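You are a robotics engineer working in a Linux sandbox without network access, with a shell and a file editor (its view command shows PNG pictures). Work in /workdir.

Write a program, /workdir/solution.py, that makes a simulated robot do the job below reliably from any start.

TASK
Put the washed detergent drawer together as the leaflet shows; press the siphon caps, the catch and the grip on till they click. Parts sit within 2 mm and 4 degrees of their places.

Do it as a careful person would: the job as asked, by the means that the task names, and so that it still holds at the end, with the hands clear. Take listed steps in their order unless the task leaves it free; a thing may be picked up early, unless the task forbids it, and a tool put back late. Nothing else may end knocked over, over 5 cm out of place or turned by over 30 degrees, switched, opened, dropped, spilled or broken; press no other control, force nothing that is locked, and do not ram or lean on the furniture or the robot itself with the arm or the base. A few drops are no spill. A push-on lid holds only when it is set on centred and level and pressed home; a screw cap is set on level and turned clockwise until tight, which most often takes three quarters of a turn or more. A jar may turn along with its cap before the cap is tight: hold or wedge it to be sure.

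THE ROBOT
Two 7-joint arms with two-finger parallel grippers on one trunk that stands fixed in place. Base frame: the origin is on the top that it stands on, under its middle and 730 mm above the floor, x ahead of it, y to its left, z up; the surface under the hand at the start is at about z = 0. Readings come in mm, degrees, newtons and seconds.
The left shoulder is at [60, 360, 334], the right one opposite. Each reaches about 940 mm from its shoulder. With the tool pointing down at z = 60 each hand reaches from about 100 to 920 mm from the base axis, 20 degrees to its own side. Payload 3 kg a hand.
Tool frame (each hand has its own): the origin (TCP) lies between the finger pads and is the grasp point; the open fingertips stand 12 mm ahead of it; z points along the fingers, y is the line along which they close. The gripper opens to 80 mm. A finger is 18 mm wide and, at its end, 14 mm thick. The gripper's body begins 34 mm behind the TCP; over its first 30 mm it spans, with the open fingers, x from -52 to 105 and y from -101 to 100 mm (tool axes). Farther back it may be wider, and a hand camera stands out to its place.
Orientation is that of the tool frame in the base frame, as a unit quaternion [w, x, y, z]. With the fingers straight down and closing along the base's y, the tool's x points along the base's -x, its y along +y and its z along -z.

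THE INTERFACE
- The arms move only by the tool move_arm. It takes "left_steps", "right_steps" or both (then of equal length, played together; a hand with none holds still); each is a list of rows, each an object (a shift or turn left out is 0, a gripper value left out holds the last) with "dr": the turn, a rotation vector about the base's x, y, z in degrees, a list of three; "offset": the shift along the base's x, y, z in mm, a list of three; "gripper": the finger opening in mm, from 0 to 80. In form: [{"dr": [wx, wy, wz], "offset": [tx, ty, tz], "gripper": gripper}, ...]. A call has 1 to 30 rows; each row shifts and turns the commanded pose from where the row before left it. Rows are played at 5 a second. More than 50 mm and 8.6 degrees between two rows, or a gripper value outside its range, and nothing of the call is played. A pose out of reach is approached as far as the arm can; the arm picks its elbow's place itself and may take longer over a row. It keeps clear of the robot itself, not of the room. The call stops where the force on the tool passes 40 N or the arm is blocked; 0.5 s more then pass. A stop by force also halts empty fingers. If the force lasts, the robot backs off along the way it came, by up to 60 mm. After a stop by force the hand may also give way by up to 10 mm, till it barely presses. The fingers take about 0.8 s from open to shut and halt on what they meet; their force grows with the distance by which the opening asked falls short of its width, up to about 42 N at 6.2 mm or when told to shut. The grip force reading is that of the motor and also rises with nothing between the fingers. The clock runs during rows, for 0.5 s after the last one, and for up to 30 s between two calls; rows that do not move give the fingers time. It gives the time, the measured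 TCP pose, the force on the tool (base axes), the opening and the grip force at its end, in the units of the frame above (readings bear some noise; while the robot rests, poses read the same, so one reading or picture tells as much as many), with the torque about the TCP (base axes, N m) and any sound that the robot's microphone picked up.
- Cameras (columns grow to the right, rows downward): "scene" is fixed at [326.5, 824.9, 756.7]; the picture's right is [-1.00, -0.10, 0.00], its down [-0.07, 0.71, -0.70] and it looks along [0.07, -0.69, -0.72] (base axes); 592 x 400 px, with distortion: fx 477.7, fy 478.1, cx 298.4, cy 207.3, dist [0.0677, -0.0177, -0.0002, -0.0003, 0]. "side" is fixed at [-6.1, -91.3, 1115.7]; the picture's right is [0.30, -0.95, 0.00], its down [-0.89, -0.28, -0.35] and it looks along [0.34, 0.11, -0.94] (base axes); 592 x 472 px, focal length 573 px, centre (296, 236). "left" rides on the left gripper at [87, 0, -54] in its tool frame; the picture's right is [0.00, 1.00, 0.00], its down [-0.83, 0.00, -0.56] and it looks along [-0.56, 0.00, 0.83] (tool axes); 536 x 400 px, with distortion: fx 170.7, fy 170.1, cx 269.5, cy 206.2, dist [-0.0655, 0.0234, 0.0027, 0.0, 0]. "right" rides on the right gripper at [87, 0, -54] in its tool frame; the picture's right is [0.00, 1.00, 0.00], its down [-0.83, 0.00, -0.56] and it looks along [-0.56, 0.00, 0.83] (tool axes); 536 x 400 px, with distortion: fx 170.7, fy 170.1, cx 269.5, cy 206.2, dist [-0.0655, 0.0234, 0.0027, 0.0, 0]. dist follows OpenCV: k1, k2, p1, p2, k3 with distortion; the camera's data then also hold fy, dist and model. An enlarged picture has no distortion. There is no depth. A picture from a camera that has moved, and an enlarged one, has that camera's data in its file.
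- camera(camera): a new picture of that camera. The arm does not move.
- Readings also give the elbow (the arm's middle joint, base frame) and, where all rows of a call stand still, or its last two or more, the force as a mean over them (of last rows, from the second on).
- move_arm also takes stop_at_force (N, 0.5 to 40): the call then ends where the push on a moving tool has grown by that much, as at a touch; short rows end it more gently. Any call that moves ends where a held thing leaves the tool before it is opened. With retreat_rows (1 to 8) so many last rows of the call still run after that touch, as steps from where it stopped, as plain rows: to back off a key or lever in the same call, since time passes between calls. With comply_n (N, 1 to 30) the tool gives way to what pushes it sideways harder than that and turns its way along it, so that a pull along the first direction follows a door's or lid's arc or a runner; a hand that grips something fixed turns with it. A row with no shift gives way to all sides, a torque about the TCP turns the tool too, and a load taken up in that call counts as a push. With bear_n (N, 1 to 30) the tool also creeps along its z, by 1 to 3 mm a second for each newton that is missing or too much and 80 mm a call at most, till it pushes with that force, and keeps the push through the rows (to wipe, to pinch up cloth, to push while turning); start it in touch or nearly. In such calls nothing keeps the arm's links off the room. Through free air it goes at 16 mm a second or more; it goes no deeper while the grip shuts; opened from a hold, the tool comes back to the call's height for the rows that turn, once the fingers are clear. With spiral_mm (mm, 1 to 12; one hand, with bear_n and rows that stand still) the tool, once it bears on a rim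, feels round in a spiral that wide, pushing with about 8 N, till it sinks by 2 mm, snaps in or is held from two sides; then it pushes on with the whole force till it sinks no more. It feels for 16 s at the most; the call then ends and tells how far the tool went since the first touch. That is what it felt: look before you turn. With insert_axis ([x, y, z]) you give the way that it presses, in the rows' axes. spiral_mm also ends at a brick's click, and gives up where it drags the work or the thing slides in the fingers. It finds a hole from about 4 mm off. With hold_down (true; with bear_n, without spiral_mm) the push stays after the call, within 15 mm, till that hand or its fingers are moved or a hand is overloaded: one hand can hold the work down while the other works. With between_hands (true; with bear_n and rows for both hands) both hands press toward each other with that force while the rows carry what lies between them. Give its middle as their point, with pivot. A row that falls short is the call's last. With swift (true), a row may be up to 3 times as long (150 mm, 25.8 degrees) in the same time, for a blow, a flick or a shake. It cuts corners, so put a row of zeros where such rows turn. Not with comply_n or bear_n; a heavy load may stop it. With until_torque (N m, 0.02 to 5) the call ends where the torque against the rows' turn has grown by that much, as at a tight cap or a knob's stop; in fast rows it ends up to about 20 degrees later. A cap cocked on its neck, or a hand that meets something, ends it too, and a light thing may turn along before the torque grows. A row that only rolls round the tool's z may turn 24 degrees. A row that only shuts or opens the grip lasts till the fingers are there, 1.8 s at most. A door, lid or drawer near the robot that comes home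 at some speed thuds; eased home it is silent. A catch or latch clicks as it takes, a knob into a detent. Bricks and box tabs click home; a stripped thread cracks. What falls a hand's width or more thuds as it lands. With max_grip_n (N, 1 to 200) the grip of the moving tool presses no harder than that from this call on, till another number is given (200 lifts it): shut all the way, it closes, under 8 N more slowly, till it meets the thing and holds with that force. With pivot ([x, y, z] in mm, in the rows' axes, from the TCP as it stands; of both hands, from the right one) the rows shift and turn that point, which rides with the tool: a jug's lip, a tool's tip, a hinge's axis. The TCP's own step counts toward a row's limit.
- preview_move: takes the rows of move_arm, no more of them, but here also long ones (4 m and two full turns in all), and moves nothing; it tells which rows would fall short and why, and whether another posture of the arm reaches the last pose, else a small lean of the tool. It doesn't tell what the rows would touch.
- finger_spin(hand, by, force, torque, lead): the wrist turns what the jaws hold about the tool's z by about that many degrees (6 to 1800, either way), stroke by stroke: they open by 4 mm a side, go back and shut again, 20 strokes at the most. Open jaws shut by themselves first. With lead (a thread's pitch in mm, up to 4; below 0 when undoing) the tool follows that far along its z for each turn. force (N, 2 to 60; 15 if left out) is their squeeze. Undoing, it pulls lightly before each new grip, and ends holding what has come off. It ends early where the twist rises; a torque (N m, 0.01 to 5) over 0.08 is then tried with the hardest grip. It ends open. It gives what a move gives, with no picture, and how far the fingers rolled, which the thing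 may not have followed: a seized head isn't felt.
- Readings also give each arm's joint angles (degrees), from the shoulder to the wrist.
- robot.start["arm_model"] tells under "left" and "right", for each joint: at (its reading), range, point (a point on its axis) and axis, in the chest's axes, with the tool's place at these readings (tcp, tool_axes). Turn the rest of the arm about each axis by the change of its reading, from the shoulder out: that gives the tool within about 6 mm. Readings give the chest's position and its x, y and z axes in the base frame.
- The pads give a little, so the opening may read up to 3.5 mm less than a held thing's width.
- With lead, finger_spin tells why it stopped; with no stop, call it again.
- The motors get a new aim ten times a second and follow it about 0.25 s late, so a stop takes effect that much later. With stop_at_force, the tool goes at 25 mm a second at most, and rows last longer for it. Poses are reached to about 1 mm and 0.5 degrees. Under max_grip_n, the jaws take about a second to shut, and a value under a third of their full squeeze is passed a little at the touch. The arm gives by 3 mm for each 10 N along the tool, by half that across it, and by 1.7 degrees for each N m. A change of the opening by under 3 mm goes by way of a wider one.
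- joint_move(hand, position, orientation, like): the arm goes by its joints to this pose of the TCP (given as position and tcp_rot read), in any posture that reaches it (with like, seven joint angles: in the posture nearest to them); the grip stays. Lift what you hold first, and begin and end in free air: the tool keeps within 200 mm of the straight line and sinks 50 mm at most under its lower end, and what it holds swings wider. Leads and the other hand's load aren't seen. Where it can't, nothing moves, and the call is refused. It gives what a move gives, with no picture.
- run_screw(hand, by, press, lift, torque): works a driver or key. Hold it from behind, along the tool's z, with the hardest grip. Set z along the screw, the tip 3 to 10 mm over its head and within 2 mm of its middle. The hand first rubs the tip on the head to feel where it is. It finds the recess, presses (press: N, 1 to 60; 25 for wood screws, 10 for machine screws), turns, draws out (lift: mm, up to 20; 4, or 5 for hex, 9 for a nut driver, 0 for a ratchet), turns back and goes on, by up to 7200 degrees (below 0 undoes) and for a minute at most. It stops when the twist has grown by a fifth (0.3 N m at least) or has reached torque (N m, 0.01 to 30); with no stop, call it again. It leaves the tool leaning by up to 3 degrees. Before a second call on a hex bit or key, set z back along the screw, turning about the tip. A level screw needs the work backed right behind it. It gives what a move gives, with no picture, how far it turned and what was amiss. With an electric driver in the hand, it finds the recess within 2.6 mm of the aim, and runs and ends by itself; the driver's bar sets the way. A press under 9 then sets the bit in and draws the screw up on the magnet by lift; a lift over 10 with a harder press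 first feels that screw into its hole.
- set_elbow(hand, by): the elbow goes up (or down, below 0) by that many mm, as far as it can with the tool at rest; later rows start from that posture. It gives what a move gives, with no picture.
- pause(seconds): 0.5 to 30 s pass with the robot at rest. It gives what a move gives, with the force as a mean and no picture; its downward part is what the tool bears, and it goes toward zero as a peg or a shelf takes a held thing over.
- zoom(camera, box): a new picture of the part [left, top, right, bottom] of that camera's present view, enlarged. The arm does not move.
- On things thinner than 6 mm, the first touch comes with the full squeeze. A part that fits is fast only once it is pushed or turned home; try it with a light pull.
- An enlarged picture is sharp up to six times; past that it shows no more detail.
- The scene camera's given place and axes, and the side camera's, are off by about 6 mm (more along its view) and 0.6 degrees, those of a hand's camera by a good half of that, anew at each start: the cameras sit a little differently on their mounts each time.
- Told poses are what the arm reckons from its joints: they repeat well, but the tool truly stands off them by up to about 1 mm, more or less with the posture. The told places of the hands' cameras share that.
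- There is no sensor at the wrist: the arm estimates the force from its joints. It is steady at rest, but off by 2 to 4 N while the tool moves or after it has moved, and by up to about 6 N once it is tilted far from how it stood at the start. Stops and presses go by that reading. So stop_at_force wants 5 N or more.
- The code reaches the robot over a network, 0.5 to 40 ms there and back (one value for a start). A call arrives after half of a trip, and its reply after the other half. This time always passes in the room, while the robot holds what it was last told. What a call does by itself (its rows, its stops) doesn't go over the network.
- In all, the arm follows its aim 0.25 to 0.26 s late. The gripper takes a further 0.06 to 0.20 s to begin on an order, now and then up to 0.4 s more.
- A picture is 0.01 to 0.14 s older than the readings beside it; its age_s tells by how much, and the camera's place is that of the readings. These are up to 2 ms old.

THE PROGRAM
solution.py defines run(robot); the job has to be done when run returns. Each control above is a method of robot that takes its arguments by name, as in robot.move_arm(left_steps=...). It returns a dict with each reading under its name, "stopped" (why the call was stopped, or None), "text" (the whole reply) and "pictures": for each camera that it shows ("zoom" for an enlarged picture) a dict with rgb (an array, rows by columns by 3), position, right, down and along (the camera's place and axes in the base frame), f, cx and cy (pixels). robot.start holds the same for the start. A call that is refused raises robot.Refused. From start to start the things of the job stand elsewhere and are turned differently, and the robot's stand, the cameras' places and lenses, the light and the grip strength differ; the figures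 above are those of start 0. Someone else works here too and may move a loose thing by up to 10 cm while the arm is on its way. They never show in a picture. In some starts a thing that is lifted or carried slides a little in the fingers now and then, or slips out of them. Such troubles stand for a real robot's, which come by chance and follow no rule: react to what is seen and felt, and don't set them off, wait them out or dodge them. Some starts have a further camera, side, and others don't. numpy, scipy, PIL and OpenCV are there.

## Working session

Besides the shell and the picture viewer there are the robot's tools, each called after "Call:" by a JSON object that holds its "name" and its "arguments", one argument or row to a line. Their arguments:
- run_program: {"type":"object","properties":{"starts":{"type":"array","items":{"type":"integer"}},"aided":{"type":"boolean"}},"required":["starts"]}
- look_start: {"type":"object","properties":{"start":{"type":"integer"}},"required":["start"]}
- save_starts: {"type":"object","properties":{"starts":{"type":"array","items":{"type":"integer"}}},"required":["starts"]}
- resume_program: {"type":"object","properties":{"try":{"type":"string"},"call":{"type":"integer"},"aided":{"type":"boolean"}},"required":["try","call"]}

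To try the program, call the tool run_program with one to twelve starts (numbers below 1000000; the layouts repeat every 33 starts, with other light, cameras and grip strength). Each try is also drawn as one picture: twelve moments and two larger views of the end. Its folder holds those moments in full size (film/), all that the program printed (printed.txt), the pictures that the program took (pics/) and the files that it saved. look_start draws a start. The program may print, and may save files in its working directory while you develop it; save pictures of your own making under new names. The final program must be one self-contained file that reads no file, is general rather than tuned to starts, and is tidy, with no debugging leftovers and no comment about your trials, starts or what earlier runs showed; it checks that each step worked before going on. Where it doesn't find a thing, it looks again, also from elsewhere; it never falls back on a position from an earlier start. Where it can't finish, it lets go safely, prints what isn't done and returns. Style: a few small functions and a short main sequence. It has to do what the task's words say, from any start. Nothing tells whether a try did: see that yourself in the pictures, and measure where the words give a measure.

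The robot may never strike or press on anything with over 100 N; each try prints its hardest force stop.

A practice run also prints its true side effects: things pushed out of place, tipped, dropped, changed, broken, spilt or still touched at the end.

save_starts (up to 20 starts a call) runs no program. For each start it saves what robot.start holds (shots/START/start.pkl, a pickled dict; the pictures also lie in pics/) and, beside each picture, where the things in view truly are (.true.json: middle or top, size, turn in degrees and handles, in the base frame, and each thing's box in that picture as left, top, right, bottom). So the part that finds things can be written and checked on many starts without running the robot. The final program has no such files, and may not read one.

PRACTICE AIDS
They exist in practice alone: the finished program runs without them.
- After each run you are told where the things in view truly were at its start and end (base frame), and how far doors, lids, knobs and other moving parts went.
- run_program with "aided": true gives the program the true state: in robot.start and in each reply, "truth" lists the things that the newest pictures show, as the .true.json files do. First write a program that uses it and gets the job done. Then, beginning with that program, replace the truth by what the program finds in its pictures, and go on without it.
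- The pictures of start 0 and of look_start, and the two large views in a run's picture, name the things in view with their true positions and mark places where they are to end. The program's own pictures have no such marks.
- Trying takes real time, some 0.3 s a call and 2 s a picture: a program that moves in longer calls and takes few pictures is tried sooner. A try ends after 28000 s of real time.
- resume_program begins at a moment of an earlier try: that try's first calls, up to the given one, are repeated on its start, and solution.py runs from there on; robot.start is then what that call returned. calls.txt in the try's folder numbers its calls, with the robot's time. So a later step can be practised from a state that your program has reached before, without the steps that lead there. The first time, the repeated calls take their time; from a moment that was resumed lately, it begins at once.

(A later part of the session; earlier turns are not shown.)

View /workdir/runs/018_start127/film.png

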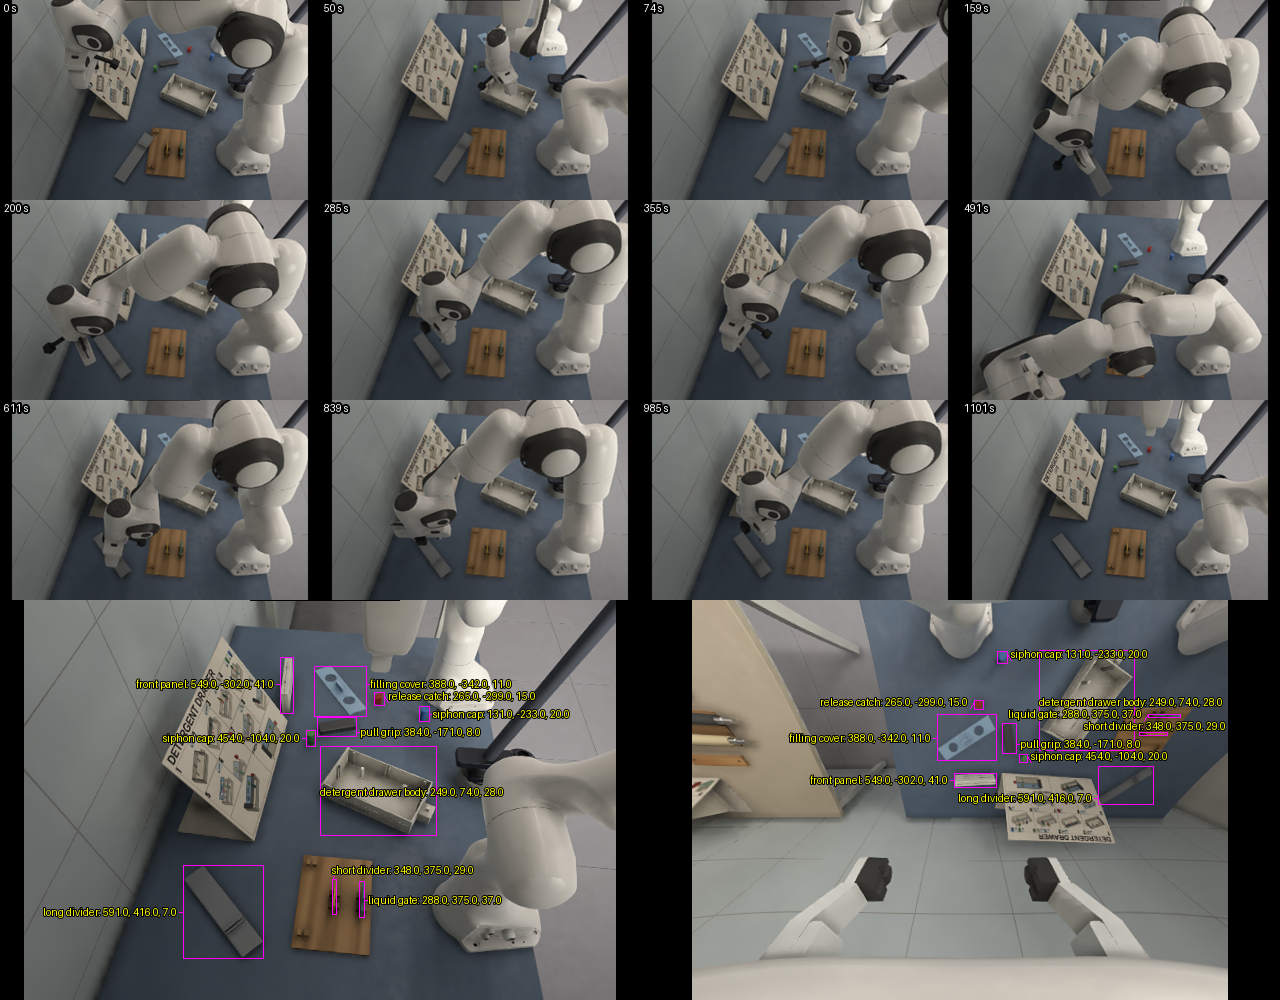

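```bash
cd /workdir && wc -l src/*.py && cat src/a_*.py src/b_*.py src/c_*.py
```

```text
   247 src/a_geometry.py
    97 src/b_parts.py
    80 src/c_arm.py
   353 src/d_motion.py
   173 src/e_vision.py
   184 src/f_finding.py
   252 src/g_planning.py
   258 src/h_handling.py
   163 src/old_handling.py
    17 src/p1.py
    41 src/p2.py
    18 src/p3.py
    22 src/p4.py
    21 src/p5.py
    23 src/p6.py
    44 src/p7.py
    12 src/p8.py
    58 src/probe_base.py
    49 src/x_collect.py
    68 src/x_debug.py
    19 src/y_chaos.py
  2199 total
"""Puts the detergent drawer together. Lengths are in mm, angles in degrees, poses are 4 x 4 matrices."""
from contextlib import contextmanager, suppress
from dataclasses import dataclass, field, replace
from functools import cache, cached_property, partial
from itertools import chain, islice, product
from operator import itemgetter

import cv2
import numpy as np
from numpy.linalg import inv, norm
from scipy.ndimage import gaussian_filter1d, maximum_filter1d
from scipy.optimize import least_squares
from scipy.sparse.csgraph import dijkstra
from scipy.spatial import ConvexHull
from scipy.spatial.transform import Rotation

X, Y, Z = range(3)
ALONG, ACROSS, UP = np.eye(3)
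SIDES = (-1, 1)
COST, NO_PLAN = itemgetter(0), (np.inf, None)


class Failed(Exception):
    """A step did not work."""


class NoWay(Failed):
    """The arm has no clear way to where it should go."""


class Blocked(Failed):
    """The arm met something where nothing was known to be."""


# ---------------------------------------------------------------- geometry

def turn(axis, angle):
    """Turn about a coordinate axis; the angle may be an array."""
    a = np.radians(angle)
    pose = np.tile(np.eye(4), np.shape(a) + (1, 1))
    i, j = (axis + 1) % 3, (axis + 2) % 3
    pose[..., i, i] = pose[..., j, j] = np.cos(a)
    pose[..., j, i], pose[..., i, j] = np.sin(a), -np.sin(a)
    return pose


def shift(x=0, y=0, z=0):
    pose = np.eye(4)
    pose[:3, 3] = x, y, z
    return pose


def carry(pose, points):
    return np.asarray(points) @ pose[:3, :3].T + pose[:3, 3]


def dot(a, b):
    return (a * b).sum(-1, keepdims=True)


def unit(vectors):
    return vectors / (norm(vectors, axis=-1, keepdims=True) + 1e-12)


def nudged(pose, step):
    """The pose shifted by step[:3] and turned about its own origin by the rotation vector step[3:]."""
    out = shift(*step[:3]) @ pose
    out[:3, :3] = Rotation.from_rotvec(step[3:], degrees=True).as_matrix() @ pose[:3, :3]
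    return out


def step_between(a, b):
    """The step that nudges pose a into pose b."""
    spin = Rotation.from_matrix(b[..., :3, :3] @ a[..., :3, :3].swapaxes(-1, -2)).as_rotvec(degrees=True)
    return np.concatenate([b[..., :3, 3] - a[..., :3, 3], spin], -1)


def tilt_of(pose):
    """How far the pose's z axis leans from straight up."""
    return np.degrees(np.arccos(pose[..., Z, Z].clip(-1, 1)))


def block(xs, ys, zs, margin=0):
    """A box with a rounded margin, for clearance checks: middle, half sizes, margin and axes."""
    spans = np.array([xs, ys, zs], float)
    return [*spans.mean(1), *np.ptp(spans, axis=1) / 2, margin, *np.eye(3).flat]


def ball(x, y, z, radius):
    return block((x, x), (y, y), (z, z), radius)


def grown(blocks, by):
    return blocks + by * np.isin(range(16), (3, 4, 5))


def placed(pose, blocks):
    """Blocks at one pose or at many."""
    blocks, spin = np.asarray(blocks, float), pose[..., :3, :3].swapaxes(-1, -2)
    out = np.empty(pose.shape[:-2] + blocks.shape)
    out[..., :3] = blocks[:, :3] @ spin + pose[..., None, :3, 3]
    out[..., 3:7] = blocks[:, 3:7]
    out[..., 7:] = (blocks[:, 7:].reshape(-1, 3) @ spin).reshape(out[..., 7:].shape)
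    return out


def axes_of(blocks):
    return blocks[..., 7:].reshape(blocks.shape[:-1] + (3, 3))


def gap(movers, others, enough=30):
    """For each set of placed blocks in movers, its distance from the others (separating axes), up to enough."""
    def extent(blocks, margin):
        half = (abs(axes_of(blocks)) * blocks[..., 3:6, None]).sum(-2) + blocks[..., 6:7] + margin
        return blocks[..., :3] - half, blocks[..., :3] + half

    def outward(blocks, points):
        local = np.einsum('nij,nj->ni', axes_of(blocks), points - blocks[:, :3])
        return (local - local.clip(-blocks[:, 3:6], blocks[:, 3:6]))[:, None] @ axes_of(blocks)

    others = others if others.ndim == 3 else others[None]
    (low, high), (their_low, their_high) = extent(movers, enough), extent(others, 0)
    i, j = np.nonzero(((low.min(0)[:, None] < their_high.max(0)) & (high.max(0)[:, None] > their_low.min(0))).all(-1))
    n, pair = np.nonzero(((low[:, i] < their_high[:, j]) & (high[:, i] > their_low[:, j])).all(-1))
    a, b = movers[n, i[pair]], others[n % len(others), j[pair]]
    crossed = np.cross(axes_of(a)[:, :, None], axes_of(b)[:, None]).reshape(-1, 9, 3)
    ways = np.concatenate([axes_of(a), axes_of(b), crossed, outward(a, b[:, :3]), outward(b, a[:, :3])], 1) + 1e-9
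    ways /= norm(ways, axis=2, keepdims=True)
    apart = abs(ways @ (a - b)[:, :3, None])
    for c in (a, b):
        apart -= abs(ways @ axes_of(c).swapaxes(1, 2)) @ c[:, 3:6, None] + c[:, 6, None, None]
    out = np.full(len(movers), float(enough))
    np.minimum.at(out, n, apart[..., 0].max(1, initial=-np.inf))
    return out


def screened(points, eye, blocks):
    """Which points the placed blocks hide from the eye."""
    round_ = blocks[:, 3:6].sum(1) == 0
    balls, boxes, rays = blocks[round_], blocks[~round_], points - eye
    along = (rays @ (balls[:, :3] - eye).T / (rays ** 2).sum(1)[:, None]).clip(0, 1)
    by_ball = norm(eye + along[..., None] * rays[:, None] - balls[:, :3], axis=2) < balls[:, 6]
    start = np.einsum('bij,bj->bi', axes_of(boxes), eye - boxes[:, :3])
    slope = (rays @ axes_of(boxes).reshape(-1, 3).T).reshape(len(rays), len(boxes), 3) + 1e-9
    middle, half = -start / slope, boxes[:, 3:6] / abs(slope)
    enter, leave = (middle - half).max(2), (middle + half).min(2)
    return by_ball.any(1) | ((enter > 0) & (enter < np.minimum(leave, 0.999))).any(1)


def box(xs, ys, zs):
    return np.array(list(product(xs, ys, zs)), float)


def rod(x, y, radius, zs, top_radius=None):
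    angles = np.radians(np.arange(7.5, 360, 15))
    return np.array([[x + r * np.cos(a), y + r * np.sin(a), z]
                     for z, r in zip(zs, (radius, top_radius or radius)) for a in angles])


def tapered(top, bottom, height):
    """A block with these half sizes at its top and at its bottom."""
    return np.vstack([box((-x, x), (-y, y), (z,)) for (x, y), z in ((top, height), (bottom, 0))])


def guides(x, ys, zs):
    """The two pointed ribs of a slot."""
    profile = [(-1.8, zs[0]), (1.8, zs[0]), (-1.8, zs[1] - 4), (1.8, zs[1] - 4), (-0.3, zs[1]), (0.3, zs[1])]
    return [np.array([[x + 4.2 * side + u, y, z] for y in ys for u, z in profile]) for side in SIDES]


class Shape:
    """A union of convex solids, each given by its corners, with their edges rounded by a radius."""

    def __init__(self, *solids, radius=0, blocks=None):
        self.solids, self.radius, self.corners = solids, radius, np.vstack(solids)
        self.bounds = box(*zip(self.corners.min(0), self.corners.max(0)))
        self.middle, self.size = self.bounds.mean(0), np.ptp(self.bounds, axis=0)
        self.blocks = np.array(blocks or [block(*zip(s.min(0), s.max(0))) for s in solids])
        self.planes, marks, spacing = [], [], np.clip(self.size.max() / 60, 1, 3)
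        for solid in solids:
            hull = ConvexHull(solid)
            self.planes.append(np.unique(hull.equations.round(6), axis=0))
            for i, k in np.argwhere(hull.neighbors > np.arange(len(hull.neighbors))[:, None]):
                faces = hull.equations[[i, hull.neighbors[i, k]], :3]
                if faces[0] @ faces[1] < 0.9999:
                    a, b = solid[np.delete(hull.simplices[i], k)]
                    count = max(1, int(norm(b - a) / spacing))
                    marks += [[a + (b - a) * (t + 0.5) / count, (b - a) / norm(b - a), *faces] for t in range(count)]
        self.marks = np.array(marks)

    @cached_property
    def undersides(self):
        """The directions that face down when the shape stands, and wherever it may come to rest after a fall."""
        centre = np.average([s.mean(0) for s in self.solids], 0, [ConvexHull(s).volume for s in self.solids])
        faces = np.unique(ConvexHull(self.corners).equations.round(6), axis=0)[:, :3]
        others = unit(np.random.default_rng(0).normal(size=(4000, 3)))
        on_face, on_other = (((self.corners - centre) @ ways.T).max(0) for ways in (faces, others))
        return np.vstack([-UP, faces[on_face < np.where(faces @ others.T > 0.9, on_other, np.inf).min(1)]])

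    def laid(self, pose, height=0):
        """The pose tipped about the shape's middle into the nearest rest, and set on a level at this height."""
        downs = self.undersides @ pose[:3, :3].T
        tip = Rotation.align_vectors([-UP], [downs[downs[:, Z].argmin()]])[0].as_rotvec(degrees=True)
        return self.lowered(nudged(pose @ shift(*self.middle), [0, 0, 0, *tip]) @ shift(*-self.middle), height)

    def lowered(self, pose, height=0):
        return shift(z=height - carry(pose, self.corners)[:, Z].min()) @ pose

    @cached_property
    def lookalikes(self):
        """The distinct quarter turns about the middle that leave the overall size about the same."""
        found = {}
        for angles in product((0, 90, 180, 270), repeat=3):
            pose = turn(X, angles[X]) @ turn(Y, angles[Y]) @ turn(Z, angles[Z])
            if np.allclose(abs(carry(pose, self.size)), self.size, 0.4):
                corners = frozenset(map(tuple, carry(pose, self.corners - self.middle).round(3)))
                found.setdefault(corners, shift(*self.middle) @ pose @ shift(*-self.middle))
        return list(found.values())

    def probes(self, random, count=80):
        """Points inside the shape, and points just around it."""
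        volumes = np.array([ConvexHull(solid).volume for solid in self.solids])
        solids = [self.solids[i] for i in random.choice(len(volumes), count, p=volumes / volumes.sum())]
        inside = np.array([random.dirichlet([2 / len(solid)] * len(solid)) @ solid for solid in solids])
        around = random.permuted(np.column_stack([random.choice(SIDES, (count, 2)), random.uniform(-1, 1, count)]), axis=1)
        return inside, self.middle + around * (self.size / 2 + 6)

    def covers(self, points, eye, beyond=False):
        """Which points the shape hides from the eye; with beyond, also those that it lies behind."""
        out = np.zeros(len(points), bool)
        for planes in self.planes:
            slope = (points - eye) @ planes[:, :3].T + 1e-9
            t = -(planes[:, :3] @ eye + planes[:, 3] + 0.02) / slope
            out |= np.where(slope < 0, t, 0).max(1) < np.where(slope > 0, t, 9).min(1).clip(None, 9 if beyond else 1)
        return out

    def edges(self, eye):
        """Points on the edges that show from the eye, and the edges' directions there."""
        points, ways, first, second = self.marks.swapaxes(0, 1)
        a, b, bend = dot(eye - points, first) > 0, dot(eye - points, second) > 0, dot(first, second)
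        shown = ((a != b) | (a & (bend < 0.9)))[:, 0]
        shown[shown] = ~self.covers(points[shown], eye)
        across, between = np.cross(ways, points - eye), first + second
        outward = unit(np.where(a != b, across * dot(across, between), between))
        return (points + self.radius * (outward - between / (1 + bend)))[shown], ways[shown]


# ---------------------------------------------------------------- the things of the job

@dataclass(eq=False)
class Thing:
    """Each shape stands on z = 0 and is turned as it sits in the drawer, whose x runs from front to rear."""
    name: str
    colour: str
    shape: Shape
    seat: np.ndarray = None                           # its place in the drawer body
    pinches: list = field(default_factory=list)     # where it can be held
    alike: tuple = (0,)                             # turns about z that leave it the same
    clicks: bool = False

    @property
    def plate(self):
        return self.shape.size[Y] < 15

    @property
    def stands(self):
        return self.shape.size[Y] > 5


def pinches(xs, ys, zs, closing, width, backs=(0, 7), shaky=0):
    """Places to hold a thing: point, closing direction, width, how far the TCP stays back, and how unsure it is."""
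    return [(point, closing, width, back, shaky) for point in box(xs, ys, zs) for back in backs]


def body_shape():
    solids = [box((-117, 117), (-67, 67), (0, 4)), box((-123.3, -121), (-77.9, 77.9), (0, 55)),
              box((120, 152), (-19.7, 19.7), (0, 29.4)),
              np.vstack([box((132.1, 141.9), (-4.9, 4.9), (29.4, 38.5)), box((133, 141), (-4, 4), (40,))])]
    solids += guides(0, (61.2, 67), (4, 51)) + guides(50, (-67, -61.2), (4, 51))
    for s in SIDES:
        solids += [box((-120, 120), (67.1 * s, 70 * s), (0, 55)), box((117.1 * s, 120 * s), (-67, 67), (0, 55)),
                   box((-113.5, 113.5), (70 * s, 73.3 * s), (26, 31.7)), box((98 * s, 104 * s), (63, 67), (4, 51)),
                   rod(60 * s, 37, 9.7, (4, 7.2)), rod(60 * s, 37, 5.5, (7.2, 38.2)),
                   rod(60 * s, 37, 5.5, (38.2, 40.2), 3.6)]
        solids += [rib[:, [Y, X, Z]] for rib in guides(3, (111.2 * s, 117 * s), (4, 51))]
    return Shape(*solids)


def panel_shape():
    solids = [np.vstack([box((-11, 1.6), (-83, 83), (0, 71.8)), box((-10, 1.2), (-84, 84), (0, 73))]),
              box((2, 11), (-84, 84), (54.5, 73))]
    for s in SIDES:
        solids += [box((2, 11), (78.6 * s, 84 * s), (0, 54.5)), box((6.5, 11), (72.4 * s, 78.6 * s), (2, 54.5)),
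                   rod(-0.8, 35 * s, 3, (73, 80))]
    return Shape(*solids)


def siphon_cap(colour, x):
    shape = Shape(rod(0, 0, 9.5, (0, 36)), rod(0, 0, 12, (36, 40)), radius=0.4)
    holds = pinches([0], [0], (27, 19), ALONG, 19) + pinches([0], [0], [38], ALONG, 24, [4], 6)
    return Thing(colour + ' siphon cap', colour, shape, shift(x, 37, 7), holds, tuple(range(0, 360, 30)), clicks=True)


BODY = Thing('drawer body', 'white', body_shape(), None,
             pinches((-80, -30, 25, 80), (-68.5, 68.5), [50], ACROSS, 4) + pinches([118.5], [-35], [50], ALONG, 4))
LEAFLET = Thing('leaflet', 'white', Shape(
    carry(turn(X, -30), box((-210, 210), (-1, 1), (0, 305))), box((-210, 210), (3, 192), (0, 2)),
    blocks=[*placed(turn(X, -30), [block((-210, 210), (-1, 45), (0, 305))]), block((-210, 210), (100, 192), (0, 170))]))
RACK = Thing('rack', 'wood', Shape(box((-82, 82), (-110, 110), (0, 6)), *[
    box((x + 2.8 * s, x + 11.8 * s), (y * t - 6, y * t + 6), (6, 20))
    for x, y in ((-60, 14), (0, 14), (60, 85)) for s in SIDES for t in SIDES]))
LONG = Thing('long divider', 'grey',
             Shape(tapered((116.6, 2), (115.1, 2), 51), *guides(0, (2, 7), (0, 47)), *guides(50, (-7, -2), (0, 47)),
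                   radius=0.2),
             shift(0, 3, 4), pinches((-100, -75, -48, -22, 25, 75, 100), [0], [42], ACROSS, 4)
             + pinches((-100, -75, -50, -25, 25, 75, 100), [0], [25.5], UP, 51, (6, 9))
             + pinches([0], [5.5], [24], ALONG, 12, (8, 10), 3) + pinches([50], [-5.5], [24], ALONG, 12, (8, 10), 3))
SHORT = Thing('short divider', 'yellow', Shape(tapered((30.6, 2), (29.1, 2), 47), radius=0.4),
              shift(0, 36, 4) @ turn(Z, 90),
              pinches([0], [0], [40], ACROSS, 4) + pinches([0], [0], (6, 15, 24), ALONG, 59.5, [9.6]), (0, 180))
GATE = Thing('liquid gate', 'teal',
             Shape(tapered((33.6, 2), (32, 2), 44), box((-14, 14), (-2, 2), (44, 62)), radius=0.5),
             shift(50, -33, 4) @ turn(Z, 90),
             pinches([0], [0], [54], ACROSS, 4) + pinches([0], [0], [56], ALONG, 28, [7], 2)
             + pinches([0], [0], (9, 20, 31), ALONG, 65.5, [9.6]), (0, 180))
COVER = Thing('filling cover', 'pale',
              Shape(tapered((116.6, 30.6), (115.1, 29.1), 4), box((-21.7, 21.7), (-3.7, 3.7), (4, 22)),
                    rod(-60, 0, 19.1, (4, 4.05)), rod(60, 0, 19.1, (4, 4.05))),
              shift(0, 36, 51), pinches([0], [0], [18], ACROSS, 8) + pinches([95], [0], [2], ACROSS, 61), (0, 180))
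CATCH = Thing('release catch', 'red',
              Shape(box((-11, 11), (-13, 13), (0, 12)),
                    np.vstack([box((-11, 11), (-13, 13), (12, 16)), box((-11,), (-13, 13), (30,))]), radius=0.4),
              shift(137, 0, 30), pinches([0], [0], [16], ACROSS, 26) + pinches([0], [0], [14], ALONG, 22), clicks=True)
PANEL = Thing('front panel', 'white', panel_shape(),
              shift(-126, 0, 2), pinches([0], (-60, -20, 0, 20, 60), [68], ALONG, 22)
              + pinches([-4], (-60, 60), [36.5], UP, 73))
GRIP = Thing('pull grip', 'black',
             Shape(box((-18.5, 18.5), (-55, 55), (10, 16)), box((-3.5, 18.5), (-55, 55), (0, 10)), radius=2.5),
             shift(-134.3, 0, 75), pinches([0], (-46, -25, 0, 25, 46), [15.5], ALONG, 37)
             + pinches([0], (-46, 46), [8], UP, 16), clicks=True)
BLUE_CAP, GREEN_CAP = siphon_cap('blue', -60), siphon_cap('green', 60)
STEPS = [LONG, SHORT, GATE, BLUE_CAP, GREEN_CAP, COVER, CATCH, PANEL, GRIP]


# ---------------------------------------------------------------- the arms' kinematics and outline

LINKS = [(Z, (0, 0, 0)), (Y, (0, 0, 0)), (Z, (0, 0, 0)), (Y, (82.5, 0, 316)),
         (Z, (-82.5, 0, 384)), (Y, (0, 0, 0)), (Z, (-88, 0, 207))]
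LINK_BALLS = [
    [ball(0, -25, -75, 58), ball(0, -62, 0, 66)],
    [ball(0, 62, 0, 66), ball(0, 25, 75, 58), ball(0, 0, 140, 58), ball(0, 0, 195, 56)],
    [ball(10, 5, 245, 55), ball(50, 30, 285, 54), ball(82.5, 55, 316, 57)],
    [ball(0, -55, 0, 57), ball(-45, -28, 42, 54), ball(-82.5, 0, 100, 56)],
    [ball(0, 0, -228, 56), ball(0, 32, -170, 44), ball(0, 62, -115, 36), ball(0, 72, -60, 40), ball(0, 75, 0, 54)],
    [ball(0, -5, 0, 52), ball(-88, 0, -36, 47), ball(-88, 0, 20, 48), ball(-88, 0, 75, 47)]]
FOOT = [block((-140, 20), (-78, 78), (-334, -322), 14), ball(0, 0, -300, 76), ball(-70, 0, -295, 80),
        ball(-10, 0, -245, 70), ball(0, 0, -195, 58), ball(0, 0, -150, 58), ball(0, 0, -115, 58)]
KEEP_OUT = [block((-140, 4), (-3, 3), (-334, -206), 89)]      # the robot keeps its hands this far from an arm's foot
MAST = [ball(0, 0, 22, 54), block((-100, 72), (-26, 26), (40, 98))] + [
    ball(-0.2 * h, 0, 98 + h, 24) for h in range(15, 700, 30)]
TABLE = np.array([block((-1500, 1500), (-1500, 1500), (-100, 0))])
EASY_POSTURE = np.array([0, -10, 0, 135, 0, 55, -30])
DOWN = turn(Y, 180)


@cache
def finger_blocks(opening):
    half = opening / 2
    return [block((-width, width), (side * (half + inner), side * (half + outer)), zs)
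            for width, inner, outer, zs in ((9, 0, 14, (-6, 10.5)), (10, 6, 21, (-18, -6)), (10.5, 4, 27, (-34, -18)))
            for side in SIDES]


PALM = [block((-20, 20), (-101, 101), (-60, -37), 3), block((-31, 31), (-103, 103), (-130, -55), 3),
        block((-52, -20), (-20, 20), (-85, -42), 3), block((72, 105), (-14, 14), (-78, -42), 3),
        block((30, 90), (-7, 7), (-105, -72), 3)]


def link_poses(shoulder, joints):
    """The poses of the seven links for each row of joint angles; the last is the tool's."""
    pose, poses = shoulder, []
    for (axis, offset), angle in zip(LINKS, np.asarray(joints, float).T):
        pose = pose @ shift(*offset) @ turn(axis, angle)
        poses.append(pose)
    return poses


def postures(shoulder, limits, tool):
    """Joint angles within the limits that give the tool this pose, with the last joint sampled."""
    last, wrist_side, shoulder_side = np.array(list(product(np.arange(*limits[6], 4), SIDES, SIDES))).T
    wrist = inv(shoulder) @ tool @ turn(Z, -last) @ inv(shift(*LINKS[6][1]))
    back = inv(wrist)[:, :3, 3]
    upper, fore = np.array(LINKS[3][1]), np.array(LINKS[4][1])
    with np.errstate(invalid='ignore'):
        bend = np.arccos(((back ** 2).sum(1) - upper @ upper - fore @ fore) / (2 * norm(upper) * norm(fore)))
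        elbow = np.degrees(bend + np.arctan2(upper[X], upper[Z]) - np.arctan2(fore[X], fore[Z]))
        plain = -(turn(Y, -elbow)[:, :3, :3] @ upper + fore)
        roll = 90 + wrist_side * np.degrees(np.arccos(-back[:, Y] / plain[:, X]))
    pitch = np.degrees(np.arctan2(plain[:, X] * np.cos(np.radians(roll)), plain[:, Z])
                       - np.arctan2(back[:, X], back[:, Z]))
    rest = wrist @ turn(Y, -pitch) @ turn(Z, -roll) @ turn(Y, -elbow)
    first = np.degrees([np.arctan2(shoulder_side * rest[:, Y, Z], shoulder_side * rest[:, X, Z]),
                        shoulder_side * np.arccos(rest[:, Z, Z].clip(-1, 1)),
                        np.arctan2(shoulder_side * rest[:, Z, Y], -shoulder_side * rest[:, Z, X])])
    joints = np.column_stack([(np.column_stack([*first, elbow, roll, pitch]) + 180) % 360 - 180, last])
    return joints[slack(limits, joints) >= 0]


def slack(limits, joints):
    return np.minimum(joints - limits[:, 0], limits[:, 1] - joints).min(-1)


def follow(shoulder, joints, tool):
    """The postures that these turn into when the tool goes to a pose nearby."""
    for _ in range(4):
        links = link_poses(shoulder, joints)
        axes = np.stack([link[:, :3, axis] for link, (axis, _) in zip(links, LINKS)], 1)
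        levers = np.stack([(links[-1] - link)[:, :3, 3] for link in links], 1)
        effect = np.concatenate([np.radians(np.cross(axes, levers)), axes], 2)
        error = step_between(links[-1], tool)[..., None]
        joints = joints + (effect @ np.linalg.solve(effect.swapaxes(1, 2) @ effect + 1e-3 * np.eye(6), error))[..., 0]
    return joints
```

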